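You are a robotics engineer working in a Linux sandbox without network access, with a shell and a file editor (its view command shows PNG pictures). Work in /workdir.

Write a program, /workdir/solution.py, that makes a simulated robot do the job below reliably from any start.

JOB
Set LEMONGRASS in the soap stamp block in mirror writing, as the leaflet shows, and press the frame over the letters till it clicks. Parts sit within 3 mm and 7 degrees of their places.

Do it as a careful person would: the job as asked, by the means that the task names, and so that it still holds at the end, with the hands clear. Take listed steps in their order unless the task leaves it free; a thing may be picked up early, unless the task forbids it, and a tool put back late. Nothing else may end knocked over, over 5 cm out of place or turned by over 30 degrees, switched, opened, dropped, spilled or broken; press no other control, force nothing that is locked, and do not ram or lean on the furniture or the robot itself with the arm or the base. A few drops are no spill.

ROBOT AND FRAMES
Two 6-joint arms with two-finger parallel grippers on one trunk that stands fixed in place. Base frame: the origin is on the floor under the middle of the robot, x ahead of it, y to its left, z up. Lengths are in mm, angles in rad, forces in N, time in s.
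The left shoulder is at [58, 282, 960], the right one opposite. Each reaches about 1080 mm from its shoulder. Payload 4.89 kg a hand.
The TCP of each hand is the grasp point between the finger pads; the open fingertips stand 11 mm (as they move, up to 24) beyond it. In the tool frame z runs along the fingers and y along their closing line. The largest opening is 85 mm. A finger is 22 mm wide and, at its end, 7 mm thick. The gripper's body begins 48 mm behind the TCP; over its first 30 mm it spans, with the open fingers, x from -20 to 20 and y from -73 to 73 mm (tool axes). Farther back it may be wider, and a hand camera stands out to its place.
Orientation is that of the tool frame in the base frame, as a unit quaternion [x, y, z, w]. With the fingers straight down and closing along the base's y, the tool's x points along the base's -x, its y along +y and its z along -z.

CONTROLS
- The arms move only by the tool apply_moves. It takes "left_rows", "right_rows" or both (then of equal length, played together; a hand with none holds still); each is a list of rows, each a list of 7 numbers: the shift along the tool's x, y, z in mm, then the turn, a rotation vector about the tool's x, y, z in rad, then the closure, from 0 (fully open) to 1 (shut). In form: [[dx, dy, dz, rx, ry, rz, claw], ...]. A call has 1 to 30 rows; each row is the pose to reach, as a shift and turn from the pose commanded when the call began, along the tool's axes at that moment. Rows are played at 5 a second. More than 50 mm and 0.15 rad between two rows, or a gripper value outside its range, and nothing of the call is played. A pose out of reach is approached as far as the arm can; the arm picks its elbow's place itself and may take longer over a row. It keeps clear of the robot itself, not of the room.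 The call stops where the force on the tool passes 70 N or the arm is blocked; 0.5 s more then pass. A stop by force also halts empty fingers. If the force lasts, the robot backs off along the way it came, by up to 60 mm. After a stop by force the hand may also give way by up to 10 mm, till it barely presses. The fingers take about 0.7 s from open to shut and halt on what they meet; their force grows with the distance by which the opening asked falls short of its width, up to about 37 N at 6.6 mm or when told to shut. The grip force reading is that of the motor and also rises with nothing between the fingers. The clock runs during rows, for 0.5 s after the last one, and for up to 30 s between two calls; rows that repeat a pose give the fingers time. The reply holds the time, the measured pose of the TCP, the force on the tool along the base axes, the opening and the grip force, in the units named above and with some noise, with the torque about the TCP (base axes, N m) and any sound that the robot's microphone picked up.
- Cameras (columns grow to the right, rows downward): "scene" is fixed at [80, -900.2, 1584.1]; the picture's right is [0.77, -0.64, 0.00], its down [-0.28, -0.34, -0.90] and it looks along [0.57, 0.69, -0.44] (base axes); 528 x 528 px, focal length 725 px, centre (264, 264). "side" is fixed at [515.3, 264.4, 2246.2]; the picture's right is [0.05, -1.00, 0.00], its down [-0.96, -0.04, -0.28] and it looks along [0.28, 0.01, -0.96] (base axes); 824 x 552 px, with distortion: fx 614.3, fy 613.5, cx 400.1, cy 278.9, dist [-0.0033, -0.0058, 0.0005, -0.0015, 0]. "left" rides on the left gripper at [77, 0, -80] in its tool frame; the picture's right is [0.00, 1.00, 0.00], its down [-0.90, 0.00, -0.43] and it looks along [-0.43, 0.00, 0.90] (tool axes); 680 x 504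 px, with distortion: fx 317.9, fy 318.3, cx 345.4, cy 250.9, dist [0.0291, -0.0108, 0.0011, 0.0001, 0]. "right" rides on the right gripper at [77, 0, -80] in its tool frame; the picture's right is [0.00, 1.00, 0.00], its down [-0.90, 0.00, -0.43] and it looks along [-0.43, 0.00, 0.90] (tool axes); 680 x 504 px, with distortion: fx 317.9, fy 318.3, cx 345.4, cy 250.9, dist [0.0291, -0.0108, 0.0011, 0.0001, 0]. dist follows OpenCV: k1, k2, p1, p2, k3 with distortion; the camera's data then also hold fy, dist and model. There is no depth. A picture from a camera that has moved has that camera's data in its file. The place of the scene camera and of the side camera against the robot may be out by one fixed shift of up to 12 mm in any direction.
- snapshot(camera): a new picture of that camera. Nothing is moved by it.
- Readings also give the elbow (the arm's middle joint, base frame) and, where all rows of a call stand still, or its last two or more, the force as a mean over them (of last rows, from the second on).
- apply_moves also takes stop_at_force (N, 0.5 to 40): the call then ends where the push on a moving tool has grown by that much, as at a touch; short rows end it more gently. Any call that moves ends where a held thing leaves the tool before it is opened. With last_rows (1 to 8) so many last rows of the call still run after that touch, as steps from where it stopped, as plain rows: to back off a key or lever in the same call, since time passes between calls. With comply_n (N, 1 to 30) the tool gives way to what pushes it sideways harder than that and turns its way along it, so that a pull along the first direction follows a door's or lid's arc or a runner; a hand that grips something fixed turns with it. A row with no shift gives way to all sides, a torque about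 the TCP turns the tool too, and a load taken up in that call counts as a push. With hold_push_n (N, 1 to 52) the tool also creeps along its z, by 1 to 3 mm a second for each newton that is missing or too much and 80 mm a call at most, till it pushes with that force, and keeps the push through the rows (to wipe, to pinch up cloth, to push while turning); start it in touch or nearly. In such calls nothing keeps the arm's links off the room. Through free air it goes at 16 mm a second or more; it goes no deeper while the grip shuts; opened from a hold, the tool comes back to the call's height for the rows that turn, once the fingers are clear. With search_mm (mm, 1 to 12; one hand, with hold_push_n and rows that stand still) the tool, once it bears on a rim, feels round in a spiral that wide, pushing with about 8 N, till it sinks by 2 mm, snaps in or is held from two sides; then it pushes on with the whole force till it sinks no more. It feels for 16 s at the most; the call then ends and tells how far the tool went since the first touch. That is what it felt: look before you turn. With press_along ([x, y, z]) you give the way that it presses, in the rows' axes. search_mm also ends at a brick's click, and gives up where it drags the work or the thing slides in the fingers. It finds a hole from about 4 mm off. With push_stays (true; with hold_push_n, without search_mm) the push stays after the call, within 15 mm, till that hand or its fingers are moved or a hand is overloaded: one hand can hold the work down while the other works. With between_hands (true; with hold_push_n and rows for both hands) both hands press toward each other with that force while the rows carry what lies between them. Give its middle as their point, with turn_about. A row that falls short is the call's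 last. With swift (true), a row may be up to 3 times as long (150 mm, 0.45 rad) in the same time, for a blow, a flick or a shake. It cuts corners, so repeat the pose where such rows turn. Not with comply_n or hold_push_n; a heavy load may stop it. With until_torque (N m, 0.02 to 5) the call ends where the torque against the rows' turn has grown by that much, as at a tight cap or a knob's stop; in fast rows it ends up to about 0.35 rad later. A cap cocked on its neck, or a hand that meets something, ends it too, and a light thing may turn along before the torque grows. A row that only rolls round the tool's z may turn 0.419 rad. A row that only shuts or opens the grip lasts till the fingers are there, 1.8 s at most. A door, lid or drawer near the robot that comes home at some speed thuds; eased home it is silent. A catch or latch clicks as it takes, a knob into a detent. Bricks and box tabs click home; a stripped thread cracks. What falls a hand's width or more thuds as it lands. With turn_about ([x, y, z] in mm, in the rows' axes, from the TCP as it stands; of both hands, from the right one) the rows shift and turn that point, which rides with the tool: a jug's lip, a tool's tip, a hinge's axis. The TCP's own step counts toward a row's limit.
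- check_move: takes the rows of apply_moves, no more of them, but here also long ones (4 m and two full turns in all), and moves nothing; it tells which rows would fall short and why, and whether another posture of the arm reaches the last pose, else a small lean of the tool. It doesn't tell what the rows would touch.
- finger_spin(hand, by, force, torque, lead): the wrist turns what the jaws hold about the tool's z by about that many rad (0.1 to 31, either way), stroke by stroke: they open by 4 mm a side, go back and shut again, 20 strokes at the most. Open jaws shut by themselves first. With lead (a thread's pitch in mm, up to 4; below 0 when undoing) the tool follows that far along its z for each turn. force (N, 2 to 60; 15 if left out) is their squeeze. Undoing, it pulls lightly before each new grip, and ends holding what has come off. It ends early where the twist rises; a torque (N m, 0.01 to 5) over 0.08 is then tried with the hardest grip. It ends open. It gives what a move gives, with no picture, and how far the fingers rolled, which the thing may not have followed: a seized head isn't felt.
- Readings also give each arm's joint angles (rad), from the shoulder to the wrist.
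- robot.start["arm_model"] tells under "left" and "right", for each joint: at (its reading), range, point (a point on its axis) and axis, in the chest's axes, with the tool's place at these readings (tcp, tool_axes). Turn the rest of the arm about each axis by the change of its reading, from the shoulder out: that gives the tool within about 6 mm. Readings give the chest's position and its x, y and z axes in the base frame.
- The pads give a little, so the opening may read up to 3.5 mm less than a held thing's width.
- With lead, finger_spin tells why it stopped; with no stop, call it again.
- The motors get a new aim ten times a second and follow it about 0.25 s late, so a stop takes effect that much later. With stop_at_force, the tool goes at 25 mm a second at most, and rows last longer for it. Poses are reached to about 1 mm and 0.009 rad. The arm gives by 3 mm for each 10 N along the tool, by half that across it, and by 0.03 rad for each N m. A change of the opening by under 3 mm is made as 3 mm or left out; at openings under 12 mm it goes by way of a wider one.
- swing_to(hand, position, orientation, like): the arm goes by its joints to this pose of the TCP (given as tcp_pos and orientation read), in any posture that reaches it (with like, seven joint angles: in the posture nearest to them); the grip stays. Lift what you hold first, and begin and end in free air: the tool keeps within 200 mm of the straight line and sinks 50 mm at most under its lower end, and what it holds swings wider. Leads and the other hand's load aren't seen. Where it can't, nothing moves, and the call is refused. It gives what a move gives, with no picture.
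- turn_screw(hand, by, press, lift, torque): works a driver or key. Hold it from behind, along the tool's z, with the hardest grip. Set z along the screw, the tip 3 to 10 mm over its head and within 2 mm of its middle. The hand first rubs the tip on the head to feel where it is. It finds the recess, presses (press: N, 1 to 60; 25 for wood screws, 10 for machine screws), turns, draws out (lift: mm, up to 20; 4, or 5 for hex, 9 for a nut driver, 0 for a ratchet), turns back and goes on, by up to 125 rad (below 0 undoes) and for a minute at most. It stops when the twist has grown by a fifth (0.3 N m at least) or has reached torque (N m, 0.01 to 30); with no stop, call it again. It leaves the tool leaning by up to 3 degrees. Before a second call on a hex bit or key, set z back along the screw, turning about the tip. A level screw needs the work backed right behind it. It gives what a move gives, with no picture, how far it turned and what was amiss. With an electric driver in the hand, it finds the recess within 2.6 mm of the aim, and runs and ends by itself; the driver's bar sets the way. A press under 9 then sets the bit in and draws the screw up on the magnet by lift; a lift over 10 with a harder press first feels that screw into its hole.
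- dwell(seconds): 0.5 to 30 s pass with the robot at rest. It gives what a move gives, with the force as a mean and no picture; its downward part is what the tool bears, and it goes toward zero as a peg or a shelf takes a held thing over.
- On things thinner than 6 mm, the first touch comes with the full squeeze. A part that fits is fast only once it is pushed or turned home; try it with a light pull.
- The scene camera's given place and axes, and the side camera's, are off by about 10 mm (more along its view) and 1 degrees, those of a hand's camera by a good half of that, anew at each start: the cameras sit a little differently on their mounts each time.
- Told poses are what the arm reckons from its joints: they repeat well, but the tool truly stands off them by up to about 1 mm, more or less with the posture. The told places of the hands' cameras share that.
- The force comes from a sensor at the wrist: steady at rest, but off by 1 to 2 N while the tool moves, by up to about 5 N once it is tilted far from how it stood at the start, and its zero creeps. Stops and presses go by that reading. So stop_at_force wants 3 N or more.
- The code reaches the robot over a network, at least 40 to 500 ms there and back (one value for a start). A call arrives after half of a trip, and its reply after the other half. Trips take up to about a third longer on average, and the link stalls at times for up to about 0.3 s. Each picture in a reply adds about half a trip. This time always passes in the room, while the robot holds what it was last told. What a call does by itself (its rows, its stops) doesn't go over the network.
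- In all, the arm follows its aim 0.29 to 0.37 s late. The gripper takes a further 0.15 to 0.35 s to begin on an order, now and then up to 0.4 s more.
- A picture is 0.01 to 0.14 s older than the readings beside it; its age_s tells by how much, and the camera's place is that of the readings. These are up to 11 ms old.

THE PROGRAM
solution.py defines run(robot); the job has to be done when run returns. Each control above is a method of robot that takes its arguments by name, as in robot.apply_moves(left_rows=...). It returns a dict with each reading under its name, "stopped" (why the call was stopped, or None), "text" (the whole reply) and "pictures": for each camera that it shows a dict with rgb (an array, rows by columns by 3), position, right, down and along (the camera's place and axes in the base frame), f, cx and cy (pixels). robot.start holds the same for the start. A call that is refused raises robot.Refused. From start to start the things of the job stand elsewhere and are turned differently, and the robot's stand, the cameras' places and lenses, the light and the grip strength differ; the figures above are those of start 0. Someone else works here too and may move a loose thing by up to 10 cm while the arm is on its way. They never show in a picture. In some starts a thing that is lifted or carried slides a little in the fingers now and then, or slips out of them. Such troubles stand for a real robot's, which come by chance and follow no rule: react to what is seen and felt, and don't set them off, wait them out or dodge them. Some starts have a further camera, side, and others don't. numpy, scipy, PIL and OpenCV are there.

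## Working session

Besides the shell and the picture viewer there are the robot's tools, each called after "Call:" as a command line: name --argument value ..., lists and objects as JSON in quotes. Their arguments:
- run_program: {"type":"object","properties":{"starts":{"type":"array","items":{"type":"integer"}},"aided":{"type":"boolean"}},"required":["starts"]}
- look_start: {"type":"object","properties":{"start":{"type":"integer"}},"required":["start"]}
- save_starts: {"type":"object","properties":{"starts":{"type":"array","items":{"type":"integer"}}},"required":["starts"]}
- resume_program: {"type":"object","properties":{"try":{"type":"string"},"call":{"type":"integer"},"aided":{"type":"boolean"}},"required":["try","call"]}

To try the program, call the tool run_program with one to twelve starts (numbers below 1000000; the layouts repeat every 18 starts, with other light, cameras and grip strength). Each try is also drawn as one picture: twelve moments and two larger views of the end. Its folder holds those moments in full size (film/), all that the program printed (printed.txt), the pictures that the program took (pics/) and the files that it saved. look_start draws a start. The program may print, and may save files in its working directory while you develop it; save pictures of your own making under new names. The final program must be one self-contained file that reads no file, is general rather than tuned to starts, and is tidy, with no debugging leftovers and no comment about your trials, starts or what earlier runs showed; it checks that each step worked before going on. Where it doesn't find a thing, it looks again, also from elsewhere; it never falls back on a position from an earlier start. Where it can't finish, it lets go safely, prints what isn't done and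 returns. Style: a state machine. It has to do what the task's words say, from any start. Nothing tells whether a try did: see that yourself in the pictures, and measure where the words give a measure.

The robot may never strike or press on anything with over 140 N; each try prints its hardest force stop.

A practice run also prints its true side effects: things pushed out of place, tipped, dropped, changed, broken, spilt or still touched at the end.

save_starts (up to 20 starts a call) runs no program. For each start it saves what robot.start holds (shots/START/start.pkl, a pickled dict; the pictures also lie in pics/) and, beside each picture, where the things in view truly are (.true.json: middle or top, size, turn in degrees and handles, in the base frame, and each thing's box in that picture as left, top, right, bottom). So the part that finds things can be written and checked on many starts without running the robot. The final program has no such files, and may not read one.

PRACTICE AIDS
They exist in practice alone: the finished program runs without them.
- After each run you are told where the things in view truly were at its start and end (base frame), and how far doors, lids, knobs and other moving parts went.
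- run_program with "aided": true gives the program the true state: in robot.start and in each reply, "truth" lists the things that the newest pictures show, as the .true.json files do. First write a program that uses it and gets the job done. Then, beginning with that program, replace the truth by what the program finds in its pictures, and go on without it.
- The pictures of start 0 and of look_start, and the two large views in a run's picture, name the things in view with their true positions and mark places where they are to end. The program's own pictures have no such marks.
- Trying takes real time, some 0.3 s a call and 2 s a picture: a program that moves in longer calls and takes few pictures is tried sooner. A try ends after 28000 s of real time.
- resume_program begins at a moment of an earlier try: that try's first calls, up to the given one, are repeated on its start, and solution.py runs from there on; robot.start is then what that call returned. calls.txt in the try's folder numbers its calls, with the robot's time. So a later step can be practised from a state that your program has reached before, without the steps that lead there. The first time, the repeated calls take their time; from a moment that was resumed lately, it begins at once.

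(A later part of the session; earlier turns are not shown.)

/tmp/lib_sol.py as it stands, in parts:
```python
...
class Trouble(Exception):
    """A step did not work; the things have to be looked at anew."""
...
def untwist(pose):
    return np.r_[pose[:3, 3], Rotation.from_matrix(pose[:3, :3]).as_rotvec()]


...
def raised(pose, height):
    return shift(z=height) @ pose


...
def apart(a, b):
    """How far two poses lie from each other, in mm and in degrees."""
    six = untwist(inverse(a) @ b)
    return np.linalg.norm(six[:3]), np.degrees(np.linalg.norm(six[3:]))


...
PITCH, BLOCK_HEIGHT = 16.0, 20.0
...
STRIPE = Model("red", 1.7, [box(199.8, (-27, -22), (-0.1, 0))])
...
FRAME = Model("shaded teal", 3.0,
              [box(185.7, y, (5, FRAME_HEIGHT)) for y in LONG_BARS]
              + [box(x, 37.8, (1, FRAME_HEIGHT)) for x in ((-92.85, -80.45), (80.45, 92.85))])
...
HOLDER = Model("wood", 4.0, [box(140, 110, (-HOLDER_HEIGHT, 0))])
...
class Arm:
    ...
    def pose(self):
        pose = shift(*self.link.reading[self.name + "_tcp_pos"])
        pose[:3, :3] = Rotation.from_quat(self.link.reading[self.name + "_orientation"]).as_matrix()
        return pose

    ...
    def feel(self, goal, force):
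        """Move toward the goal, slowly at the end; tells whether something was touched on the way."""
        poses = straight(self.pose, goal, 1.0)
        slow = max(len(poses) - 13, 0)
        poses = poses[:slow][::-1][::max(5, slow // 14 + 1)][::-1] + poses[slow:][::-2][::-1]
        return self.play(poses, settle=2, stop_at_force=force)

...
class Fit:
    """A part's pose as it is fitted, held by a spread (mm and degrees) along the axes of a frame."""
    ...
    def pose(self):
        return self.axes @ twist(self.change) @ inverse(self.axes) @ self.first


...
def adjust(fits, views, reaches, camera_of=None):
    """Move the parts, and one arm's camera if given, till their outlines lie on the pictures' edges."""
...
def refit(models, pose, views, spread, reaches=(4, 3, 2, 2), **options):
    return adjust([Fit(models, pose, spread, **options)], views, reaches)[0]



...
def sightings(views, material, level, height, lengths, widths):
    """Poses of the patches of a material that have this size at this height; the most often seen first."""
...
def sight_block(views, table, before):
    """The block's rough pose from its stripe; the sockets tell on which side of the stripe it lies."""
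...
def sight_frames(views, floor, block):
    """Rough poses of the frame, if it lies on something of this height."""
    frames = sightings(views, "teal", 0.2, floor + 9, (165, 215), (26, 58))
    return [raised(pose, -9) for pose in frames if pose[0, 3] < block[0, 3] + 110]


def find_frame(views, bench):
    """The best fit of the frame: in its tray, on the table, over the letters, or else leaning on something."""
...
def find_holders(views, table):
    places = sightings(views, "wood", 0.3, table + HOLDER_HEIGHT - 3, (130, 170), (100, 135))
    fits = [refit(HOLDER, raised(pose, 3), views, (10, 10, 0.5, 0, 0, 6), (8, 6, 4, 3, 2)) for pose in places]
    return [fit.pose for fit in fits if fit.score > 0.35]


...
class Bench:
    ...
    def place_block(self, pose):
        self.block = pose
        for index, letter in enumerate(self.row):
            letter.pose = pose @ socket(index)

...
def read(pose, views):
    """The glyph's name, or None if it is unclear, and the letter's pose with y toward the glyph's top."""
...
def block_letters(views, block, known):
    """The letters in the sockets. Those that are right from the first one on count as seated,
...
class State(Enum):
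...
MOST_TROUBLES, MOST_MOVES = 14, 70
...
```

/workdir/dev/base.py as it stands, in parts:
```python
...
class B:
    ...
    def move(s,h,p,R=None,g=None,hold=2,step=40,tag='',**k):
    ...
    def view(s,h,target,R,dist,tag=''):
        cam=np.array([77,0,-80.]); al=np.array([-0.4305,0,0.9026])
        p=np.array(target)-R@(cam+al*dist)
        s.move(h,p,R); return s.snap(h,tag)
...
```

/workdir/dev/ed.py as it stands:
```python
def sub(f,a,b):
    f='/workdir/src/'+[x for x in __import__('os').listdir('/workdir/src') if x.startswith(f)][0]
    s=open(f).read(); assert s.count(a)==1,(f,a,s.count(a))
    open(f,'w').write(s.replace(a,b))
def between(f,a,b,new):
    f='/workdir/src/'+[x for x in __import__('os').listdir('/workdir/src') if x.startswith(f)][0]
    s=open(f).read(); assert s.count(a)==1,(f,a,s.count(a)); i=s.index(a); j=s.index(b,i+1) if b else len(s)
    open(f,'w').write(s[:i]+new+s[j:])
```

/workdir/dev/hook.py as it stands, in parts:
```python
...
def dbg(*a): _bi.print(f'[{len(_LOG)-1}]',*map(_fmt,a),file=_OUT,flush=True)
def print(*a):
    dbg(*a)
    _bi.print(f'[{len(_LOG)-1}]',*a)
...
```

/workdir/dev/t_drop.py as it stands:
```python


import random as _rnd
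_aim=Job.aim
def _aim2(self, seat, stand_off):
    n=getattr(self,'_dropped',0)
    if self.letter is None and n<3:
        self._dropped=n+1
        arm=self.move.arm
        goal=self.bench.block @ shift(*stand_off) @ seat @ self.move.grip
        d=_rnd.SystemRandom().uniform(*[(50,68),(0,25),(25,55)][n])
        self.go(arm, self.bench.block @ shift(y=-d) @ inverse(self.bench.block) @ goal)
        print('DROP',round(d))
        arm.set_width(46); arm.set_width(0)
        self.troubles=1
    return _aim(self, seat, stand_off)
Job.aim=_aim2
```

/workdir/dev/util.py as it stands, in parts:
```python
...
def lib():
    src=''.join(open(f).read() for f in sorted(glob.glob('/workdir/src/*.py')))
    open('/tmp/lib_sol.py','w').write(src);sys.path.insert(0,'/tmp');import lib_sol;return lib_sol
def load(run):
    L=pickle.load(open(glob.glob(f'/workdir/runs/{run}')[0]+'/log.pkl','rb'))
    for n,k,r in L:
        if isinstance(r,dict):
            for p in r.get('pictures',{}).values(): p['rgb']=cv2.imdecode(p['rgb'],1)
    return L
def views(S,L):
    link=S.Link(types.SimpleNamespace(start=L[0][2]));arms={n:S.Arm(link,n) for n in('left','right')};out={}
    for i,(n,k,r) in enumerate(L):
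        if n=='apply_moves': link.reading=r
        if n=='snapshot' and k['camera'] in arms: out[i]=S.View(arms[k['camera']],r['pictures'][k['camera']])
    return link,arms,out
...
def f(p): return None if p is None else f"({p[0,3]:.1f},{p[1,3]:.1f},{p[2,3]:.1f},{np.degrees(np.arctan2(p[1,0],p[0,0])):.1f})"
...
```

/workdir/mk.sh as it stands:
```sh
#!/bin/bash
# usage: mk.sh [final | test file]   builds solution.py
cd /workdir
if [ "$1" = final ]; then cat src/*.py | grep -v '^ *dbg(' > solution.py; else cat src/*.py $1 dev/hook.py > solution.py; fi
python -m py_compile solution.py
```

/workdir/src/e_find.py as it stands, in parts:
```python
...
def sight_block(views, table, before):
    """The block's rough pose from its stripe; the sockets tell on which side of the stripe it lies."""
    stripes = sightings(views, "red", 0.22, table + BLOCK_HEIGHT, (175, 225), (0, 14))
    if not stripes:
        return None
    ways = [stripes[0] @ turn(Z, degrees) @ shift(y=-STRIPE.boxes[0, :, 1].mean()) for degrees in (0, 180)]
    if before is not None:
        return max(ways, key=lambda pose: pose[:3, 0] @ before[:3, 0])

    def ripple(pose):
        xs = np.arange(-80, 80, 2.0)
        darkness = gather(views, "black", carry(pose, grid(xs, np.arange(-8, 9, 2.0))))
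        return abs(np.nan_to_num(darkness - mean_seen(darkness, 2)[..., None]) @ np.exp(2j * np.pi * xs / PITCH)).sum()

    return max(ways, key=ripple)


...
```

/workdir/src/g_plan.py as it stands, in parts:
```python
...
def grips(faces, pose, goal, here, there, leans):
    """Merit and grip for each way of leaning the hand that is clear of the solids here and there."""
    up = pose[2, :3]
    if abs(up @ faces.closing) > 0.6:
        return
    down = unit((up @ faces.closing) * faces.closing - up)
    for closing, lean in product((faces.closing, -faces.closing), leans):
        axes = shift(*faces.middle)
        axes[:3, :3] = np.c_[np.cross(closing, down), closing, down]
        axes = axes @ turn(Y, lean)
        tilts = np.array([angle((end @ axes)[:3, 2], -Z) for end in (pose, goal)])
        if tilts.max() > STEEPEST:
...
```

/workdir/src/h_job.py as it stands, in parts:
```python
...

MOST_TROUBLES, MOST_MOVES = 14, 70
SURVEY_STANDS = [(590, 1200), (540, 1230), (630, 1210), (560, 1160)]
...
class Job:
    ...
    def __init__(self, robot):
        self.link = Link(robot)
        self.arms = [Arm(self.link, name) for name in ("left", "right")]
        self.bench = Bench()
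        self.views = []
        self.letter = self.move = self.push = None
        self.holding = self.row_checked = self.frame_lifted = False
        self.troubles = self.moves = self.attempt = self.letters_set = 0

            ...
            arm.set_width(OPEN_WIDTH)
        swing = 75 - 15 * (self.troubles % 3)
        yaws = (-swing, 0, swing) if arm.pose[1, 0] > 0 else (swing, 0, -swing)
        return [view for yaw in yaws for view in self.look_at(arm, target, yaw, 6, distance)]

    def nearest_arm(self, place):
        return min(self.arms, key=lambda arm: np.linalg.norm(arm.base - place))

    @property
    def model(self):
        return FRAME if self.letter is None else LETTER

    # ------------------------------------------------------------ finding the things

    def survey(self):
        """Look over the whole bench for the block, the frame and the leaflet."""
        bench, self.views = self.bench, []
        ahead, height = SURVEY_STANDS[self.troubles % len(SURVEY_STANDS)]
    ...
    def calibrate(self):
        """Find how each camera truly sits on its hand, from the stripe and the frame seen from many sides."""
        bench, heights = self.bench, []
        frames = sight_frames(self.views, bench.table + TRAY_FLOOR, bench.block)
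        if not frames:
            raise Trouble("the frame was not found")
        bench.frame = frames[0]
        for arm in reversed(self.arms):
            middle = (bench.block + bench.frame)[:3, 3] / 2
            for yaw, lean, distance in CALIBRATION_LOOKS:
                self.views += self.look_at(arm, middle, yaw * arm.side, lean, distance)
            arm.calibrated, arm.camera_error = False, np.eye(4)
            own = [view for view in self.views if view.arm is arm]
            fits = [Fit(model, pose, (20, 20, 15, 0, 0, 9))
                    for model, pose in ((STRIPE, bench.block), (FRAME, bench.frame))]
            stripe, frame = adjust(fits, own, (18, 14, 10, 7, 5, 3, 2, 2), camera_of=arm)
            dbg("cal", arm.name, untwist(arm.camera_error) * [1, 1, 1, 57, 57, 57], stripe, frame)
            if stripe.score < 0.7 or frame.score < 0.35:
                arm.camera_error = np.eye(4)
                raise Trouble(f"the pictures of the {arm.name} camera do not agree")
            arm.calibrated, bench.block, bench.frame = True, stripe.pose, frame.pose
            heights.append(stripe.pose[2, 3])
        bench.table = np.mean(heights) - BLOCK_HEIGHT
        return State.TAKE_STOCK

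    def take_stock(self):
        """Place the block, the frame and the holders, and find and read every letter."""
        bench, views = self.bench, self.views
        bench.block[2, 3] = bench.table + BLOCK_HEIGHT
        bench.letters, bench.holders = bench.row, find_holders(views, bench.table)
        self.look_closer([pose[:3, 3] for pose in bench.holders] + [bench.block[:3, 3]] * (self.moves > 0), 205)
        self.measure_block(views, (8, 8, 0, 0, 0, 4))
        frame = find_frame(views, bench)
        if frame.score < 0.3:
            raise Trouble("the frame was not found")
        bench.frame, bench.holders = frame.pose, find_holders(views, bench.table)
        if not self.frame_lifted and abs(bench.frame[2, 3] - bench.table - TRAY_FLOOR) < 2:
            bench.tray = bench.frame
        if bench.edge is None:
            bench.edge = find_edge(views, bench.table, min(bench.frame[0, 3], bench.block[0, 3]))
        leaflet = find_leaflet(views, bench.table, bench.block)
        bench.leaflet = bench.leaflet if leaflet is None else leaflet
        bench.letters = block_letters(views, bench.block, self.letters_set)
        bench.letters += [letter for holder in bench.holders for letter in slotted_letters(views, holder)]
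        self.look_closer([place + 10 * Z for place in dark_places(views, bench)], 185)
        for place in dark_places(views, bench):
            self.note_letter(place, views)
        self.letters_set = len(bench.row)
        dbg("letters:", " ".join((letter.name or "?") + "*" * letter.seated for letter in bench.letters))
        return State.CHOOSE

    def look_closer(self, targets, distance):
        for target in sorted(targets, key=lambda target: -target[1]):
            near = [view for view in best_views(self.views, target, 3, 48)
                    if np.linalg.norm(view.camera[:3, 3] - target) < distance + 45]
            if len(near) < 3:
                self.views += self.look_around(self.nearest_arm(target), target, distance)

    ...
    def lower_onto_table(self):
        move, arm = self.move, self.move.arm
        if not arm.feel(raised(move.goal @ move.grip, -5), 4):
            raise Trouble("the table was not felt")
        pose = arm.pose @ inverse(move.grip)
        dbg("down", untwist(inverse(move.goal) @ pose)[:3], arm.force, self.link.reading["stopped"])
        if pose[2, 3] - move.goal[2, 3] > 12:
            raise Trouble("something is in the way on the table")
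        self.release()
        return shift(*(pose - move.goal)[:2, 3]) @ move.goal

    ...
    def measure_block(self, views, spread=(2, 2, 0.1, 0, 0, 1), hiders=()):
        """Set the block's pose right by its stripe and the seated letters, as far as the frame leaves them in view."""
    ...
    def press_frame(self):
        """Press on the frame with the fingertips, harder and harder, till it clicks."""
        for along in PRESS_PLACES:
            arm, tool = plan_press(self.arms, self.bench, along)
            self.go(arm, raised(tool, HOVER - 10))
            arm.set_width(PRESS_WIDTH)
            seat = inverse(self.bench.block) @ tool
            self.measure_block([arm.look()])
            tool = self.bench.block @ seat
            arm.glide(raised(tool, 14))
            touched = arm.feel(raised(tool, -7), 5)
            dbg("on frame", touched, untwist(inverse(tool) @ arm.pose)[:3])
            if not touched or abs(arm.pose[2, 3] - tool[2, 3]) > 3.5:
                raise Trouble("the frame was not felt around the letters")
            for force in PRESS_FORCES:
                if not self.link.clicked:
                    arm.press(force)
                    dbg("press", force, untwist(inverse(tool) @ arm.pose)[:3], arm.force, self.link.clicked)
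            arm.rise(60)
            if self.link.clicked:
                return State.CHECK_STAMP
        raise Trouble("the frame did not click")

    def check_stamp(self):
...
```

```bash
cd /workdir/dev && python - <<'E'
from ed import *
sub('e','''    """The block's rough pose from its stripe; the sockets tell on which side of the stripe it lies."""
    stripes = sightings(views, "red", 0.22, table + BLOCK_HEIGHT, (175, 225), (0, 14))
    if not stripes:
        return None
''','''    """The block's rough pose from its stripe; the sockets tell on which side of the stripe it lies.
    As the frame may lie on the stripe, the pose from before is given for a closer look if none is seen."""
    stripes = sightings(views, "red", 0.22, table + BLOCK_HEIGHT, (175, 225), (0, 14))
    stripes = [pose for pose in stripes if before is None or pose[0, 3] < before[0, 3] + 130]
    if not stripes:
        return before
''')
sub('g','if abs(up @ faces.closing) > 0.6:','if abs(up @ faces.closing) > 0.72:')
sub('h','''        if not arm.feel(raised(move.goal @ move.grip, -5), 4):
''','''        if not any(arm.feel(raised(move.goal @ move.grip, -depth), 4) for depth in (5, 15)):
''')
between('h','        bench.block[2, 3] = bench.table + BLOCK_HEIGHT\n','        if not self.frame_lifted and','''        bench.place_block(raised(bench.block, bench.table + BLOCK_HEIGHT - bench.block[2, 3]))
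        bench.letters, bench.holders = bench.row, find_holders(views, bench.table)
        self.look_closer([pose[:3, 3] for pose in bench.holders] + [bench.block[:3, 3]] * (self.moves > 0), 205)
        frame = find_frame(views, bench)
        if frame.score < 0.3:
            raise Trouble("the frame was not found")
        bench.frame, bench.holders = frame.pose, find_holders(views, bench.table)
        self.measure_block(views, (8, 8, 0, 0, 0, 4), [(FRAME.solid, bench.frame)])
''')
sub('h','''        bench.letters = block_letters(views, bench.block, self.letters_set)
''','''        covered = apart(bench.frame, bench.block)[0] < 45 and not bench.frame_is_on
        bench.letters = block_letters([] if covered else views, bench.block, self.letters_set)
''')
E
sed -i "s/for r,a,b in \[.*\]:$/for r,a,b in [('019_start1052',451,470),('019_start1061',361,383)]:/" q15.py; python q15.py; grep -n "def take_stock" -A32 ../src/h_job.py
```

```text
019_start1052 451 8 block (677.0,28.1,919.7,-90.9) stripes ['(1069.3,166.5,920.0,-102.9)', '(1133.2,174.9,920.0,-105.6)']
    0.51 (666.7,28.6,922.0,-95.0) tilt 0.0 0.74 (669.6,28.4,930.4,-95.1) tilt 38.6
    upside down 0.65; block fits ['0.54 n863 [0.14 0.17]', '0.66 n1945 [0.36 0.53]'] plan (38, 'left') 7
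019_start1061 361 8 block (770.2,-54.8,920.1,-91.3) stripes ['(1222.9,98.7,920.0,-102.8)', '(1299.6,101.9,920.0,-105.7)']
    0.30 (756.0,-54.0,938.1,-87.5) tilt 0.0 0.60 (766.2,-54.5,929.6,-87.6) tilt 33.9
    upside down 0.57; block fits ['0.64 n2534 [-0.38 -0.35]', '0.65 n2965 [-0.25 -0.65]'] plan (38, 'right') 7
149:    def take_stock(self):
150-        """Place the block, the frame and the holders, and find and read every letter."""
151-        bench, views = self.bench, self.views
152-        bench.place_block(raised(bench.block, bench.table + BLOCK_HEIGHT - bench.block[2, 3]))
153-        bench.letters, bench.holders = bench.row, find_holders(views, bench.table)
154-        self.look_closer([pose[:3, 3] for pose in bench.holders] + [bench.block[:3, 3]] * (self.moves > 0), 205)
155-        frame = find_frame(views, bench)
156-        if frame.score < 0.3:
157-            raise Trouble("the frame was not found")
158-        bench.frame, bench.holders = frame.pose, find_holders(views, bench.table)
159-        self.measure_block(views, (8, 8, 0, 0, 0, 4), [(FRAME.solid, bench.frame)])
160-        if not self.frame_lifted and abs(bench.frame[2, 3] - bench.table - TRAY_FLOOR) < 2:
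161-            bench.tray = bench.frame
162-        if bench.edge is None:
163-            bench.edge = find_edge(views, bench.table, min(bench.frame[0, 3], bench.block[0, 3]))
164-        leaflet = find_leaflet(views, bench.table, bench.block)
165-        bench.leaflet = bench.leaflet if leaflet is None else leaflet
166-        covered = apart(bench.frame, bench.block)[0] < 45 and not bench.frame_is_on
167-        bench.letters = block_letters([] if covered else views, bench.block, self.letters_set)
168-        bench.letters += [letter for holder in bench.holders for letter in slotted_letters(views, holder)]
169-        self.look_closer([place + 10 * Z for place in dark_places(views, bench)], 185)
170-        for place in dark_places(views, bench):
171-            self.note_letter(place, views)
172-        self.letters_set = len(bench.row)
173-        dbg("letters:", " ".join((letter.name or "?") + "*" * letter.seated for letter in bench.letters))
174-        return State.CHOOSE
175-
176-    def look_closer(self, targets, distance):
177-        for target in sorted(targets, key=lambda target: -target[1]):
178-            near = [view for view in best_views(self.views, target, 3, 48)
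179-                    if np.linalg.norm(view.camera[:3, 3] - target) < distance + 45]
180-            if len(near) < 3:
181-                self.views += self.look_around(self.nearest_arm(target), target, distance)
```

```bash
cd /workdir/dev && python - <<'E'
from ed import *
sub('h','MOST_TROUBLES, MOST_MOVES = 14, 70','MOST_TROUBLES, MOST_MOVES, MOST_PRESS_ROUNDS = 14, 70, 3')
sub('h','self.troubles = self.moves = self.attempt = self.letters_set = 0','self.troubles = self.moves = self.press_rounds = self.attempt = self.letters_set = 0')
sub('h','''        raise Trouble("the frame did not click")
''','''        self.press_rounds += 1
        if self.press_rounds == MOST_PRESS_ROUNDS:
            return State.GIVE_UP
        raise Trouble("the frame did not click")
''')
E
sed -i 's/\[(50,68),(0,25),(25,55)\]/[(54,66),(3,10),(8,50)]/' t_drop.py; cd ..; ./mk.sh dev/t_drop.py
```

```text
(no output)
```

Call:
run_program --starts '[1079,1088,1081,1085]'

```text
start 1079: the program ran to its end; ended at 1639 s after 720 calls; force stops 0; side effects: none; picture: runs/020_start1079/film.png
truly, at the start (base frame, mm): soap stamp block middle [770.0, -55.0, 910.0], turned -91.0 degrees; letter l middle [747.0, -251.0, 924.0], turned -92.0 degrees; letter e middle [808.0, 165.0, 924.0], turned 90.0 degrees; letter m middle [752.0, 120.0, 924.0], turned -90.0 degrees; letter o middle [808.0, 120.0, 924.0], turned -90.0 degrees; letter n middle [802.0, -298.0, 924.0], turned -92.0 degrees; letter g middle [805.0, -208.0, 924.0], turned 88.0 degrees; letter r middle [752.0, 210.0, 924.0], turned -90.0 degrees; letter a middle [749.0, -206.0, 924.0], turned -92.0 degrees; letter s middle [752.0, 165.0, 924.0], turned -90.0 degrees; letter s middle [803.0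, -253.0, 924.0], turned -92.0 degrees; stamp frame middle [666.0, -50.0, 910.0], turned -98.0 degrees; brown letter holder middle [780.0, 165.0, 909.0], turned -90.0 degrees; letter t middle [808.0, 210.0, 924.0], turned -90.0 degrees; letter p middle [746.0, -296.0, 924.0], turned -92.0 degrees; narrow white tray middle [666.0, -50.0, 903.0], turned -98.0 degrees
truly, at the end (base frame, mm): soap stamp block middle [770.0, -54.0, 910.0], turned -91.0 degrees; letter l middle [768.0, -125.0, 926.0], turned -91.0 degrees; letter e middle [769.0, -110.0, 926.0], turned -92.0 degrees; letter m middle [769.0, -94.0, 926.0], turned -91.0 degrees; letter o middle [769.0, -78.0, 926.0], turned -92.0 degrees; letter n middle [770.0, -61.0, 926.0], turned -91.0 degrees; letter g middle [770.0, -45.0, 926.0], turned -91.0 degrees; letter r middle [770.0, -30.0, 926.0], turned -91.0 degrees; letter a middle [771.0, -13.0, 926.0], turned -91.0 degrees; letter s middle [772.0, 18.0, 926.0], turned -91.0 degrees; letter s middle [771.0, 3.0, 926.0], turned -91.0 degrees; stamp frame middle [770.0, -54.0, 930.0], turned -91.0 degrees
[267] DROP 59
[271] FIT_FRAME: the part has slipped from the fingers
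[349] DROP 7
[353] FIT_FRAME: the part has slipped from the fingers
[410] DROP 32
[414] FIT_FRAME: the part has slipped from the fingers
[510] PRESS_FRAME: the frame did not click
[582] PRESS_FRAME: the frame did not click
[642] PICK_FRAME: the fingers did not close on the part
[714] Not done: 10 of 10 letters are set, and the frame is not pressed home.
cpu 66 pics 198

start 1088: the program ran to its end; ended at 1837 s after 860 calls; force stops 0; side effects: none; picture: runs/020_start1088/film.png
truly, at the start (base frame, mm): soap stamp block middle [677.0, 28.0, 910.0], turned -91.0 degrees; letter l middle [728.0, -310.0, 907.0], turned -108.0 degrees; letter e middle [708.0, 215.0, 924.0], turned 90.0 degrees; letter m middle [652.0, 170.0, 924.0], turned -90.0 degrees; letter o middle [708.0, 170.0, 924.0], turned -90.0 degrees; letter n middle [703.0, -238.0, 924.0], turned -85.0 degrees; letter g middle [695.0, -149.0, 924.0], turned 95.0 degrees; letter r middle [652.0, 260.0, 924.0], turned -90.0 degrees; letter a middle [640.0, -154.0, 924.0], turned -85.0 degrees; letter s middle [652.0, 215.0, 924.0], turned -90.0 degrees; letter s middle [699.0, -194.0, 924.0], turned -85.0 degrees; stamp frame middle [565.0, 43.0, 910.0], turned -85.0 degrees; letter p middle [647.0, -243.0, 924.0], turned -85.0 degrees; beige letter holder middle [671.0, -196.0, 909.0], turned -85.0 degrees; narrow white tray middle [565.0, 43.0, 903.0], turned -85.0 degrees; brown letter holder middle [680.0, 215.0, 909.0], turned -90.0 degrees
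truly, at the end (base frame, mm): soap stamp block middle [679.0, 28.0, 910.0], turned -91.0 degrees; letter l middle [678.0, -44.0, 926.0], turned -91.0 degrees; letter e middle [679.0, -28.0, 926.0], turned -91.0 degrees; letter m middle [679.0, -12.0, 926.0], turned -91.0 degrees; letter o middle [679.0, 4.0, 926.0], turned -91.0 degrees; letter n middle [679.0, 20.0, 926.0], turned -91.0 degrees; letter g middle [679.0, 37.0, 926.0], turned -91.0 degrees; letter r middle [680.0, 52.0, 926.0], turned -91.0 degrees; letter a middle [680.0, 69.0, 926.0], turned -91.0 degrees; letter s middle [681.0, 101.0, 926.0], turned -91.0 degrees; letter s middle [681.0, 85.0, 926.0], turned -91.0 degrees; stamp frame middle [679.0, 29.0, 930.0], turned -91.0 degrees; letter p middle [647.0, -243.0, 924.0], turned -85.0 degrees
[304] DROP 63
[308] FIT_FRAME: the part has slipped from the fingers
[391] DROP 10
[395] FIT_FRAME: the part has slipped from the fingers
[435] TAKE_STOCK: the block is no longer where it was
[479] PICK_FRAME: the hands cannot bring the frame to the block
[537] DROP 26
[541] FIT_FRAME: the part has slipped from the fingers
[596] PICK_FRAME: the left arm did not get where it was sent: stopped in row 7 (left hand): the held thing left the tool; the commanded pose is now the measured one
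[713] PRESS_FRAME: the frame did not click
[783] PRESS_FRAME: the frame did not click
[854] Not done: 10 of 10 letters are set, and the frame is not pressed home.
cpu 179 pics 253

start 1081: the program ran to its end; ended at 1774 s after 789 calls; force stops 0; side effects: none; picture: runs/020_start1081/film.png
truly, at the start (base frame, mm): soap stamp block middle [784.0, -49.0, 910.0], turned -99.0 degrees; letter l middle [748.0, -240.0, 924.0], turned -91.0 degrees; letter e middle [679.0, 183.0, 907.0], turned -33.0 degrees; letter m middle [752.0, 120.0, 924.0], turned -90.0 degrees; letter o middle [808.0, 120.0, 924.0], turned -90.0 degrees; letter n middle [803.0, -286.0, 924.0], turned -91.0 degrees; letter g middle [805.0, -196.0, 924.0], turned 89.0 degrees; letter r middle [722.0, 287.0, 907.0], turned -35.0 degrees; letter a middle [784.0, -354.0, 907.0], turned -23.0 degrees; letter s middle [752.0, 165.0, 924.0], turned -90.0 degrees; letter s middle [804.0, -241.0, 924.0], turned -91.0 degrees; stamp frame middle [664.0, -16.0, 910.0], turned -89.0 degrees; letter p middle [747.0, -285.0, 924.0], turned -91.0 degrees; beige letter holder middle [776.0, -241.0, 909.0], turned -91.0 degrees; narrow white tray middle [664.0, -16.0, 903.0], turned -89.0 degrees; brown letter holder middle [780.0, 165.0, 909.0], turned -90.0 degrees
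truly, at the end (base frame, mm): soap stamp block middle [786.0, -48.0, 910.0], turned -99.0 degrees; letter l middle [775.0, -119.0, 926.0], turned -99.0 degrees; letter e middle [777.0, -103.0, 926.0], turned -100.0 degrees; letter m middle [780.0, -87.0, 926.0], turned -99.0 degrees; letter o middle [782.0, -72.0, 926.0], turned -99.0 degrees; letter n middle [785.0, -56.0, 926.0], turned -99.0 degrees; letter g middle [787.0, -40.0, 926.0], turned -99.0 degrees; letter r middle [790.0, -25.0, 926.0], turned -99.0 degrees; letter a middle [793.0, -8.0, 926.0], turned -99.0 degrees; letter s middle [795.0, 7.0, 926.0], turned -99.0 degrees; letter s middle [798.0, 23.0, 926.0], turned -100.0 degrees; stamp frame middle [787.0, -47.0, 930.0], turned -99.0 degrees
[51] TAKE_STOCK: the block is no longer where it was
[385] DROP 58
[389] FIT_FRAME: the part has slipped from the fingers
[467] DROP 5
[471] FIT_FRAME: the part has slipped from the fingers
[535] DROP 32
[539] FIT_FRAME: the part has slipped from the fingers
[637] PRESS_FRAME: the frame did not click
[710] PRESS_FRAME: the frame did not click
[783] Not done: 10 of 10 letters are set, and the frame is not pressed home.
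cpu 72 pics 215

start 1085: the program ran to its end; ended at 1837 s after 905 calls; force stops 0; side effects: none; picture: runs/020_start1085/film.png
truly, at the start (base frame, mm): soap stamp block middle [837.0, -101.0, 910.0], turned -98.0 degrees; letter l middle [875.0, -400.0, 907.0], turned 86.0 degrees; letter e middle [843.0, 117.0, 924.0], turned 84.0 degrees; letter m middle [783.0, 77.0, 924.0], turned -96.0 degrees; letter o middle [839.0, 72.0, 924.0], turned -96.0 degrees; letter n middle [858.0, -340.0, 924.0], turned -90.0 degrees; letter g middle [858.0, -250.0, 924.0], turned 90.0 degrees; letter r middle [792.0, 167.0, 924.0], turned -96.0 degrees; letter a middle [802.0, -250.0, 924.0], turned -90.0 degrees; letter s middle [870.0, 237.0, 907.0], turned -7.0 degrees; letter s middle [729.0, -353.0, 907.0], turned 28.0 degrees; stamp frame middle [723.0, -82.0, 910.0], turned -84.0 degrees; narrow white tray middle [723.0, -82.0, 903.0], turned -84.0 degrees; letter p middle [802.0, -340.0, 924.0], turned -90.0 degrees; beige letter holder middle [830.0, -295.0, 909.0], turned -90.0 degrees
truly, at the end (base frame, mm): soap stamp block middle [838.0, -101.0, 910.0], turned -98.0 degrees; letter l middle [829.0, -172.0, 926.0], turned -98.0 degrees; letter e middle [831.0, -156.0, 926.0], turned -98.0 degrees; letter m middle [833.0, -140.0, 926.0], turned -98.0 degrees; letter o middle [835.0, -124.0, 926.0], turned -98.0 degrees; letter n middle [837.0, -109.0, 926.0], turned -98.0 degrees; letter g middle [840.0, -92.0, 926.0], turned -98.0 degrees; letter r middle [842.0, -76.0, 926.0], turned -98.0 degrees; letter a middle [844.0, -61.0, 926.0], turned -98.0 degrees; letter s middle [849.0, -29.0, 926.0], turned -98.0 degrees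; letter s middle [847.0, -45.0, 926.0], turned -98.0 degrees; stamp frame middle [839.0, -101.0, 930.0], turned -98.0 degrees
[356] PICK_LETTER: the fingers did not close on the part
[467] DROP 56
[471] FIT_FRAME: the part has slipped from the fingers
[555] DROP 6
[559] FIT_FRAME: the part has slipped from the fingers
[617] DROP 23
[621] FIT_FRAME: the part has slipped from the fingers
[717] PRESS_FRAME: the frame did not click
[790] PRESS_FRAME: the frame did not click
[899] Not done: 10 of 10 letters are set, and the frame is not pressed home.
cpu 82 pics 243
```

```bash
cd /workdir; head -12 runs/020_start1081/debug.txt | cut -c1-150; echo; awk '/DROP 10/{f=1} f' runs/020_start1088/debug.txt | grep -v "letters:" | cut -c1-140 | head -34; echo; grep -h "find frame" runs/020_start1079/debug.txt runs/020_start1085/debug.txt | cut -c1-120
```

```text
[24] cal right [-2.8 -0.5 -5.1 0.5 -0.2 0.4] <0.95 n3824 -1.6 -1.1 -1.7 0.0 -0.0 0.4> <0.74 n2290 -3.1 -1.2 -1.6 -0.0 0.0 0.1>
[37] cal left [0.4 4.4 -0.1 0.7 0.1 -0.4] <0.94 n3800 1.6 1.3 1.8 -0.0 -0.0 0.3> <0.70 n2323 1.3 0.8 1.7 0.0 0.0 0.2>
[51] find frame <0.48 n1625 -0.1 0.2 0.8 0.0 -0.0 -0.3> <0.48 n1671 0.2 1.5 -15.0 0.2 23.0 -0.2>
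[51] block <0.42 n9138 -0.2 -1.3 0.0 0.0 0.0 -0.1>
[51] TAKE_STOCK: the block is no longer where it was
[88] find frame <0.61 n1712 -1.5 0.1 3.7 0.0 -0.0 -0.2> <0.61 n1714 0.4 -0.0 -0.2 -0.1 22.2 -0.2>
[88] block <0.65 n4567 -0.2 -0.2 0.0 0.0 0.0 -0.3>
[102] letters: T S M O G L S P N ? ? ?
[105] pick L right <0.92 n64 -0.0 -0.1 0.1 0.0 -0.0 -0.0>
[109] take 17.9 17.7 [-0.6 0.0 -0.1] [-0.5 -0.3 0.6]
[112] in hand <0.98 n16 -0.2 -0.0 -0.1 0.0 -0.2 -0.0> <0.99 n16 -0.2 -0.0 0.0 0.0 -0.4 -0.0>
[112] block <0.95 n326 -0.4 0.7 -0.0 0.0 -0.0 0.3>

[391] DROP 10
[395] FIT_FRAME: the part has slipped from the fingers
[435] find frame <0.57 n1000 -2.2 1.3 4.3 -0.0 -0.0 0.1> <0.81 n1213 1.2 2.5 10.8 0.0 -15.8 0.0>
[435] block <0.17 n2507 -0.6 0.0 -0.0 0.0 -0.0 -0.2>
[435] TAKE_STOCK: the block is no longer where it was
[479] find frame <0.32 n1344 -3.2 1.0 0.7 0.0 -0.0 0.2> <0.72 n1548 -0.7 2.3 10.8 -0.2 -14.7 0.2>
[479] block <0.72 n2281 -0.2 0.0 0.0 0.0 0.0 0.0>
[479] PICK_FRAME: the hands cannot bring the frame to the block
[520] find frame <0.57 n1346 -3.9 2.4 3.7 -0.0 -0.0 0.1> <0.73 n1827 8.9 0.6 -9.1 -0.2 -15.7 -0.2>
[520] block <0.60 n2147 -0.3 -0.1 0.0 -0.0 0.0 -0.1>
[531] frame <0.78 n1183 0.2 -0.1 0.2 -0.1 0.3 -0.0> <0.82 n302 0.2 -0.1 -0.1 -0.0 -0.0 0.1>
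[535] take 38.0 38.0 [-0.2 0.1 -0.3] [-0.2 -1.8 0.2]
[537] DROP 26
[541] FIT_FRAME: the part has slipped from the fingers
[581] find frame <0.73 n1622 0.8 0.8 6.7 0.0 0.0 0.1> <0.75 n1686 -2.5 -0.7 -13.2 0.0 1.7 0.2>
[581] block <0.94 n6085 -0.1 0.3 0.0 -0.0 0.0 0.2>
[591] frame <0.58 n1245 -0.1 0.2 -0.1 -0.1 -0.7 -0.0> <0.76 n351 0.0 -0.0 0.1 -0.0 0.0 0.0>
[595] take 38.0 38.0 [-0.4 0.3 0.6] [-0.5 0.3 1.9]
[596] PICK_FRAME: the left arm did not get where it was sent: stopped in row 7 (left hand): the held thing left the tool; the commanded pose
[637] find frame <0.48 n1774 0.4 2.0 0.4 -0.0 0.0 0.0> <0.72 n1756 -2.0 1.9 2.6 -1.1 -8.6 0.2>
[637] block <0.93 n6561 -0.1 0.1 0.0 -0.0 0.0 0.0>
[653] frame <0.71 n1260 0.1 0.2 0.1 -0.0 -0.1 0.0> <0.79 n386 0.2 -0.2 1.0 -0.0 -0.0 -0.0>
[657] take 9.2 9.0 [0.1 0.0 -0.8] [0.1 0.1 1.9]
[660] in hand <0.77 n204 -0.1 0.0 0.0 -0.0 0.4 0.1> <0.76 n199 -0.5 -0.0 0.3 0.0 2.0 0.3>
[662] down [-0.3 -0.0 -3.3] [0.8 0.2 0.4] stopped in row 14 (left hand): the force on the tool changed by as much as was asked; the commande
[674] frame <0.73 n1295 0.0 -0.5 -0.4 -0.3 -0.4 0.2> <0.86 n358 0.0 0.0 0.1 -0.0 0.0 0.0>
[678] take 38.0 38.0 [0.1 0.1 0.3] [-0.1 0.8 0.9]
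[681] in hand <0.51 n295 0.0 -0.3 -0.5 -0.2 0.2 0.0> <0.58 n296 0.1 -0.4 -0.3 0.1 -0.1 0.0>
[681] block <0.86 n157 -0.1 0.7 0.0 -0.0 -0.0 -0.2>
[684] lands True [0.1 -0.2 -2.8] [0.3 0.0 0.8]
[689] block <0.85 n342 0.4 -0.4 0.1 -0.0 0.0 0.3>
[691] on frame True [0.7 0.0 1.0]
[692] press 25 [0.6 0.4 1.2] [-2.7 1.8 24.3] False
[693] press 38 [0.4 -0.1 3.1] [-5.5 3.6 35.1] False

[51] find frame <0.74 n1612 -0.8 -0.6 3.4 0.0 0.0 0.1> <0.73 n1611 -0.0 -0.2 -0.6 -2.9 -21.4 0.2>
[314] find frame <0.70 n2051 -0.7 0.1 3.4 0.0 0.0 -0.5> <0.74 n1807 -1.0 -1.3 3.6 1.8 1.6 -0.5>
[396] find frame <0.35 n1361 -1.6 -1.3 1.7 0.0 0.0 0.1> <0.58 n1602 -3.5 -0.2 9.8 -0.5 -15.3 0.0>
[457] find frame <0.56 n1532 -0.6 -0.2 0.9 0.0 0.0 0.4> <0.61 n1681 4.1 0.3 -14.9 -0.4 -18.6 -0.5>
[555] find frame <0.46 n1285 -0.7 -0.4 1.8 -0.0 0.0 -0.0> <0.50 n1133 -9.0 -1.7 17.4 0.1 -11.7 0.2>
[628] find frame <0.51 n1109 -0.7 -0.2 1.2 -0.0 0.0 -0.0> <0.59 n974 -2.5 -0.3 1.1 -0.4 -10.4 -0.1>
[687] find frame <0.52 n1245 -0.7 0.2 2.0 -0.0 -0.0 -0.3> <0.55 n1155 -3.6 -0.1 4.5 -0.3 -7.2 -0.3>
[49] find frame <0.64 n1722 0.0 -0.1 0.1 0.0 0.0 -0.0> <0.65 n1727 2.8 -0.8 -15.9 -2.2 21.6 0.1>
[403] find frame <0.67 n1553 -2.4 0.6 3.9 0.0 -0.0 -0.1> <0.67 n1552 -2.4 0.6 3.9 -2.3 21.9 -0.1>
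[515] find frame <0.63 n1754 -0.3 1.4 3.5 -0.0 0.0 0.3> <0.78 n1762 -1.0 0.9 0.9 -1.3 11.6 -0.6>
[603] find frame <0.29 n1273 -2.7 -0.2 3.4 0.0 0.0 -0.4> <0.65 n1282 -2.7 -0.7 11.0 -2.1 -14.7 0.4>
[664] find frame <0.67 n1766 -1.8 -0.1 4.5 -0.0 0.0 0.0> <0.63 n1678 -0.8 0.6 1.5 0.2 0.8 0.0>
[763] find frame <0.57 n1172 -0.9 -0.0 2.1 0.0 0.0 1.7> <0.61 n1146 -2.4 0.1 2.2 -2.1 -10.9 1.7>
[836] find frame <0.53 n1073 -1.0 -0.3 1.9 0.0 -0.0 1.1> <0.68 n946 -12.7 4.7 17.3 -1.9 -12.0 -0.2>
```

```bash
cd /workdir; for r in runs/01[3-9]_start* runs/020*; do [ -f $r/debug.txt ] && echo ${r#runs/} $(grep -m1 "cal left" $r/debug.txt | sed 's/.*\] <//' | awk '{print $3,$4,$5}') $(grep -m1 "\] block" $r/debug.txt | awk '{print $3}'); done | awk '{d=sqrt($2*$2+$3*$3+$4*$4); if (d>1.3||substr($5,2)+0<0.8) print $0,d}'; cd dev; cat > q16.py <<'E'
from util import *
S=lib();from lib_sol import *
for r in sys.argv[1:]:
    L=load(r);link,arms,V=views(S,L);cal=pickle.load(open(f'/workdir/runs/{r}/cal.pkl','rb'))
    for m in arms.values(): m.camera_error=cal[m.name];m.calibrated=True
    V0=list(V.values());blk=sight_block(V0[:6],900,None)
    for m in arms.values():
        W=[v for i,v in V.items() if i<90 and v.arm is m]
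        F=refit(STRIPE,blk,W,(8,8,5,0,0,4),(12,8,5,3,2,2));print(r,m.name,len(W),f(F.pose),round(F.score,2))
E
python q16.py 020_start1081 018_start1027 017_start505
```

```text
013_start1 0.8 -0.8 1.4 <0.56 1.8
013_start10 -0.0 -1.4 0.7 <0.89 1.56525
013_start8 0.3 -0.0 1.3 <0.82 1.33417
014_start0 0.8 -0.6 0.7 <0.74 1.22066
014_start15 -0.2 -0.1 1.6 <0.88 1.61555
014_start6 0.2 -1.2 0.9 <0.79 1.51327
015_start4 0.2 0.5 1.7 <0.77 1.78326
015_start5 0.2 0.1 -1.3 <0.87 1.31909
015_start6 0.4 -1.3 -0.3 <0.92 1.39284
016_start13 0.7 -0.3 0.4 <0.79 0.860233
016_start4 0.1 0.5 2.5 <0.66 2.55147
017_start101 -0.4 -1.5 0.2 <0.88 1.56525
017_start202 -0.2 -0.0 3.5 <0.64 3.50571
017_start404 0.4 -1.0 1.5 <0.75 1.84662
017_start505 -0.4 -0.0 3.1 <0.73 3.1257
018_start1007 -1.0 -0.1 1.2 <0.87 1.56525
018_start1016 -0.4 -0.2 1.3 <0.91 1.37477
018_start1019 1.2 0.2 0.8 <0.57 1.45602
018_start1024 0.3 -2.1 -0.9 <0.94 2.30434
019_start1061 0.3 0.0 2.2 <0.67 2.22036
020_start1081 1.6 1.3 1.8 <0.42 2.73679
020_start1085 0.1 -1.4 -2.0 <0.83 2.44336
020_start1081 left 18 (785.3,-48.0,920.3,-99.2) 0.91
020_start1081 right 18 (783.8,-49.2,918.3,-99.4) 0.94
018_start1027 left 14 (783.7,-48.6,920.0,-99.3) 0.95
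018_start1027 right 18 (784.0,-48.2,920.2,-99.2) 0.93
017_start505 left 17 (783.5,-48.9,921.2,-99.4) 0.94
017_start505 right 16 (783.8,-49.1,918.5,-99.4) 0.94
```

```bash
cd /workdir/dev; cat > q17.py <<'E'
import re,sys,glob,numpy as np
rows=[]
for r in sorted(glob.glob('/workdir/runs/01[4-9]_start*')+glob.glob('/workdir/runs/020*')):
    try: T=open(r+'/debug.txt').read()
    except: continue
    m=re.search(r'cal left .*\] <\S+ \S+ (\S+) (\S+) (\S+)',T)
    if not m: continue
    dz=float(m[3]);D={'left':[],'right':[]};H={'left':[],'right':[]};arm=None
    for l in T.splitlines():
        if (m:=re.search(r'pick (\S+) (left|right)',l)): arm=m[2];nm=m[1]
        if '] frame <' in l: arm=None
        if arm and (m:=re.search(r'in hand <(\S+) \S+ \S+ \S+ (\S+) .*> <(\S+) \S+ \S+ \S+ (\S+) ',l)): hz=float(m[4])
        if arm and (m:=re.search(r'lands True \[(\S+) (\S+) (\S+)\]',l)): D[arm].append(float(m[3]));H[arm].append(hz)
    if D['left'] and D['right']:
        rows.append((dz,np.median(D['left']),np.median(D['right']),np.median(H['left']),np.median(H['right']),min(D['left']+D['right']),max(D['left']+D['right'])))
        if abs(dz)>1.5: print(r[14:],np.round(rows[-1],1))
R=np.array(rows);print(len(R),'std',R.std(0).round(2),'mean',R.mean(0).round(2),'range',R[:,5].min(),R[:,6].max())
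print('slope lands L-R vs dz',np.polyfit(R[:,0],R[:,1]-R[:,2],1).round(2),'in-hand L-R',np.polyfit(R[:,0],R[:,3]-R[:,4],1).round(2))
E
python q17.py
```

```text
014_start15 [ 1.6 -0.2  0.6  0.4 -0.4 -1.1  1. ]
016_start4 [ 2.5 -0.3  1.3  0.2  0.3 -0.6  1.5]
017_start202 [ 3.5 -1.2  2.   0.1  0.2 -2.5  2.1]
017_start505 [ 3.1 -1.   1.   0.2  0.1 -1.2  1.2]
019_start1061 [ 2.2 -0.6  0.2 -0.4  0.1 -2.1  0.9]
020_start1081 [ 1.8 -1.2  0.3  0.   0.3 -1.4  0.9]
020_start1085 [-2.   1.5  0.4 -0.7 -0.1 -0.5  1.5]
33 std [1.15 0.55 0.5  0.32 0.33 0.7  0.49] mean [ 0.64 -0.16  0.47  0.14  0.32 -0.97  0.94] range -2.6 2.1
slope lands L-R vs dz [-0.59 -0.26] in-hand L-R [ 0.08 -0.23]
```

```bash
cd /workdir/dev; cat > q18.py <<'E'
from util import *
S=lib();from lib_sol import *
for r in sys.argv[1:]:
    L=load(r);link,arms,V=views(S,L);del L;W=[v for i,v in V.items() if i<=51 and v.width>80];V0=list(V.values())
    blk=sight_block(V0[:6],900,None);fr=sight_frames(V0[:6],904,blk)[0];zs=[];out=[]
    def fit(a,hs):
        global blk,fr
        own=[v for v in V0 if v.arm is a][:8]
        F=adjust([Fit(STRIPE,blk,(20,20,hs,0,0,9)),Fit(FRAME,fr,(20,20,15,0,0,9))],own,(18,14,10,7,5,3,2,2),a)
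        a.calibrated=True;blk,fr=F[0].pose,F[1].pose;out.append(f'{a.name[0]} {f(blk)} {F[0].score:.2f} {F[1].score:.2f}')
    def mixed(): return f'mixed {refit(STRIPE,blk,W,(8,8,0,0,0,4),(8,5,3,2,2)).score:.2f} holders {[round(refit(HOLDER,p,W,(3,3,.5,0,0,2),(3,2)).score,2) for p in find_holders(W,blk[2,3]-20)]}'.replace('np.float64','')
    for a in (arms['right'],arms['left']): fit(a,15);zs.append(blk[2,3])
    blk[2,3]=np.mean(zs);out.append(mixed()+'\n   ')
    for a in (arms['right'],arms['left']): fit(a,0)
    print(r,*out,mixed())
E
python q18.py 020_start1081 017_start202 017_start505 016_start4 020_start1085 018_start1019 013_start1 018_start1024
```

```text
020_start1081 r (783.7,-49.3,918.3,-99.4) 0.95 0.74 l (785.3,-48.0,920.1,-99.1) 0.94 0.70 mixed 0.42 holders [(0.67), (0.63)]
    r (783.6,-49.4,919.2,-99.4) 0.95 0.74 l (785.4,-48.4,919.2,-99.2) 0.93 0.70 mixed 0.53 holders [(0.71), (0.69)]
017_start202 r (786.1,48.6,917.1,-83.9) 0.95 0.77 l (786.0,48.6,920.6,-84.0) 0.95 0.77 mixed 0.64 holders [(0.61), (0.63)]
    r (786.0,48.4,918.8,-83.9) 0.94 0.74 l (786.2,48.3,918.8,-84.0) 0.93 0.77 mixed 0.91 holders [(0.7), (0.75)]
017_start505 r (783.9,-48.9,918.1,-99.3) 0.96 0.73 l (783.5,-48.9,921.2,-99.5) 0.95 0.80 mixed 0.73 holders [(0.66), (0.66)]
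    r (783.7,-49.1,919.7,-99.3) 0.95 0.71 l (783.6,-49.1,919.7,-99.5) 0.93 0.78 mixed 0.93 holders [(0.75), (0.73)]
016_start4 r (785.3,48.4,919.0,-83.9) 0.96 0.73 l (785.4,48.9,921.5,-83.9) 0.92 0.73 mixed 0.66 holders [(0.65), (0.66)]
    r (785.1,48.6,920.2,-83.9) 0.96 0.73 l (785.6,48.7,920.2,-83.9) 0.90 0.72 mixed 0.88 holders [(0.69), (0.76)]
020_start1085 r (836.5,-100.6,920.2,-98.1) 0.93 0.84 l (836.6,-102.0,918.3,-98.2) 0.89 0.77 mixed 0.83 holders [(0.58), (0.71)]
    r (836.6,-100.6,919.3,-98.2) 0.93 0.83 l (836.4,-101.9,919.3,-98.2) 0.89 0.77 mixed 0.92 holders [(0.62), (0.73)]
018_start1019 r (849.3,9.9,918.2,-90.0) 0.89 0.79 l (850.5,10.0,919.0,-89.9) 0.94 0.78 mixed 0.57 holders [(0.66), (0.63)]
    r (849.2,10.0,918.6,-90.0) 0.89 0.78 l (850.6,10.0,918.6,-89.9) 0.93 0.78 mixed 0.65 holders [(0.68), (0.64)]
013_start1 r (782.7,-48.7,919.6,-99.3) 0.95 0.82 l (783.5,-49.4,921.1,-99.5) 0.95 0.82 mixed 0.57 holders [(0.63), (0.64)]
    r (782.6,-48.6,920.4,-99.3) 0.95 0.82 l (783.6,-49.6,920.4,-99.5) 0.95 0.82 mixed 0.71 holders [(0.66), (0.66)]
018_start1024 r (787.3,-36.0,919.5,-89.0) 0.97 0.85 l (787.7,-38.1,918.6,-89.1) 0.95 0.71 mixed 0.94 holders [(0.65), (0.7)]
    r (787.4,-35.9,919.0,-89.1) 0.96 0.85 l (787.6,-38.7,919.0,-89.1) 0.96 0.71 mixed 0.94 holders [(0.64), (0.69)]
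```

```bash
cd /workdir/dev && python - <<'E'
from ed import *
between('h','            arm.calibrated, arm.camera_error = False, np.eye(4)\n','    def take_stock','''            arm.calibrated, arm.camera_error = False, np.eye(4)
            self.fit_camera(arm, 15)
            heights.append(bench.block[2, 3])
        # Each arm alone is least sure of the height, so both cameras are then set to the mean.
        bench.block[2, 3], bench.table = np.mean(heights), np.mean(heights) - BLOCK_HEIGHT
        for arm in self.arms:
            self.fit_camera(arm, 0)
        return State.TAKE_STOCK

    def fit_camera(self, arm, height_spread):
        bench = self.bench
        fits = [Fit(STRIPE, bench.block, (20, 20, height_spread, 0, 0, 9)),
                Fit(FRAME, bench.frame, (20, 20, 15, 0, 0, 9))]
        stripe, frame = adjust(fits, self.views_of(arm), (18, 14, 10, 7, 5, 3, 2, 2), camera_of=arm)
        dbg("cal", arm.name, untwist(arm.camera_error) * [1, 1, 1, 57, 57, 57], stripe, frame)
        arm.calibrated = stripe.score > 0.7 and frame.score > 0.35
        if not arm.calibrated:
            arm.camera_error = np.eye(4)
            raise Trouble(f"the pictures of the {arm.name} camera do not agree")
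        bench.block, bench.frame = stripe.pose, frame.pose

''')
sub('h','''    @property
    def model(self):''','''    def views_of(self, arm):
        return [view for view in self.views if view.arm is arm]

    @property
    def model(self):''')
sub('h','''        self.measure_block(views, (8, 8, 0, 0, 0, 4), [(FRAME.solid, bench.frame)])
''','''        own = self.views_of(self.nearest_arm(bench.block[:3, 3]))
        self.measure_block(own, (8, 8, 0, 0, 0, 4), [(FRAME.solid, bench.frame)])
''')
E
cd ..; ./mk.sh; grep -n "def calibrate" -A22 src/h_job.py
```

```text
127:    def calibrate(self):
128-        """Find how each camera truly sits on its hand, from the stripe and the frame seen from many sides."""
129-        bench, heights = self.bench, []
130-        frames = sight_frames(self.views, bench.table + TRAY_FLOOR, bench.block)
131-        if not frames:
132-            raise Trouble("the frame was not found")
133-        bench.frame = frames[0]
134-        for arm in reversed(self.arms):
135-            middle = (bench.block + bench.frame)[:3, 3] / 2
136-            for yaw, lean, distance in CALIBRATION_LOOKS:
137-                self.views += self.look_at(arm, middle, yaw * arm.side, lean, distance)
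138-            arm.calibrated, arm.camera_error = False, np.eye(4)
139-            self.fit_camera(arm, 15)
140-            heights.append(bench.block[2, 3])
141-        # Each arm alone is least sure of the height, so both cameras are then set to the mean.
142-        bench.block[2, 3], bench.table = np.mean(heights), np.mean(heights) - BLOCK_HEIGHT
143-        for arm in self.arms:
144-            self.fit_camera(arm, 0)
145-        return State.TAKE_STOCK
146-
147-    def fit_camera(self, arm, height_spread):
148-        bench = self.bench
149-        fits = [Fit(STRIPE, bench.block, (20, 20, height_spread, 0, 0, 9)),
```

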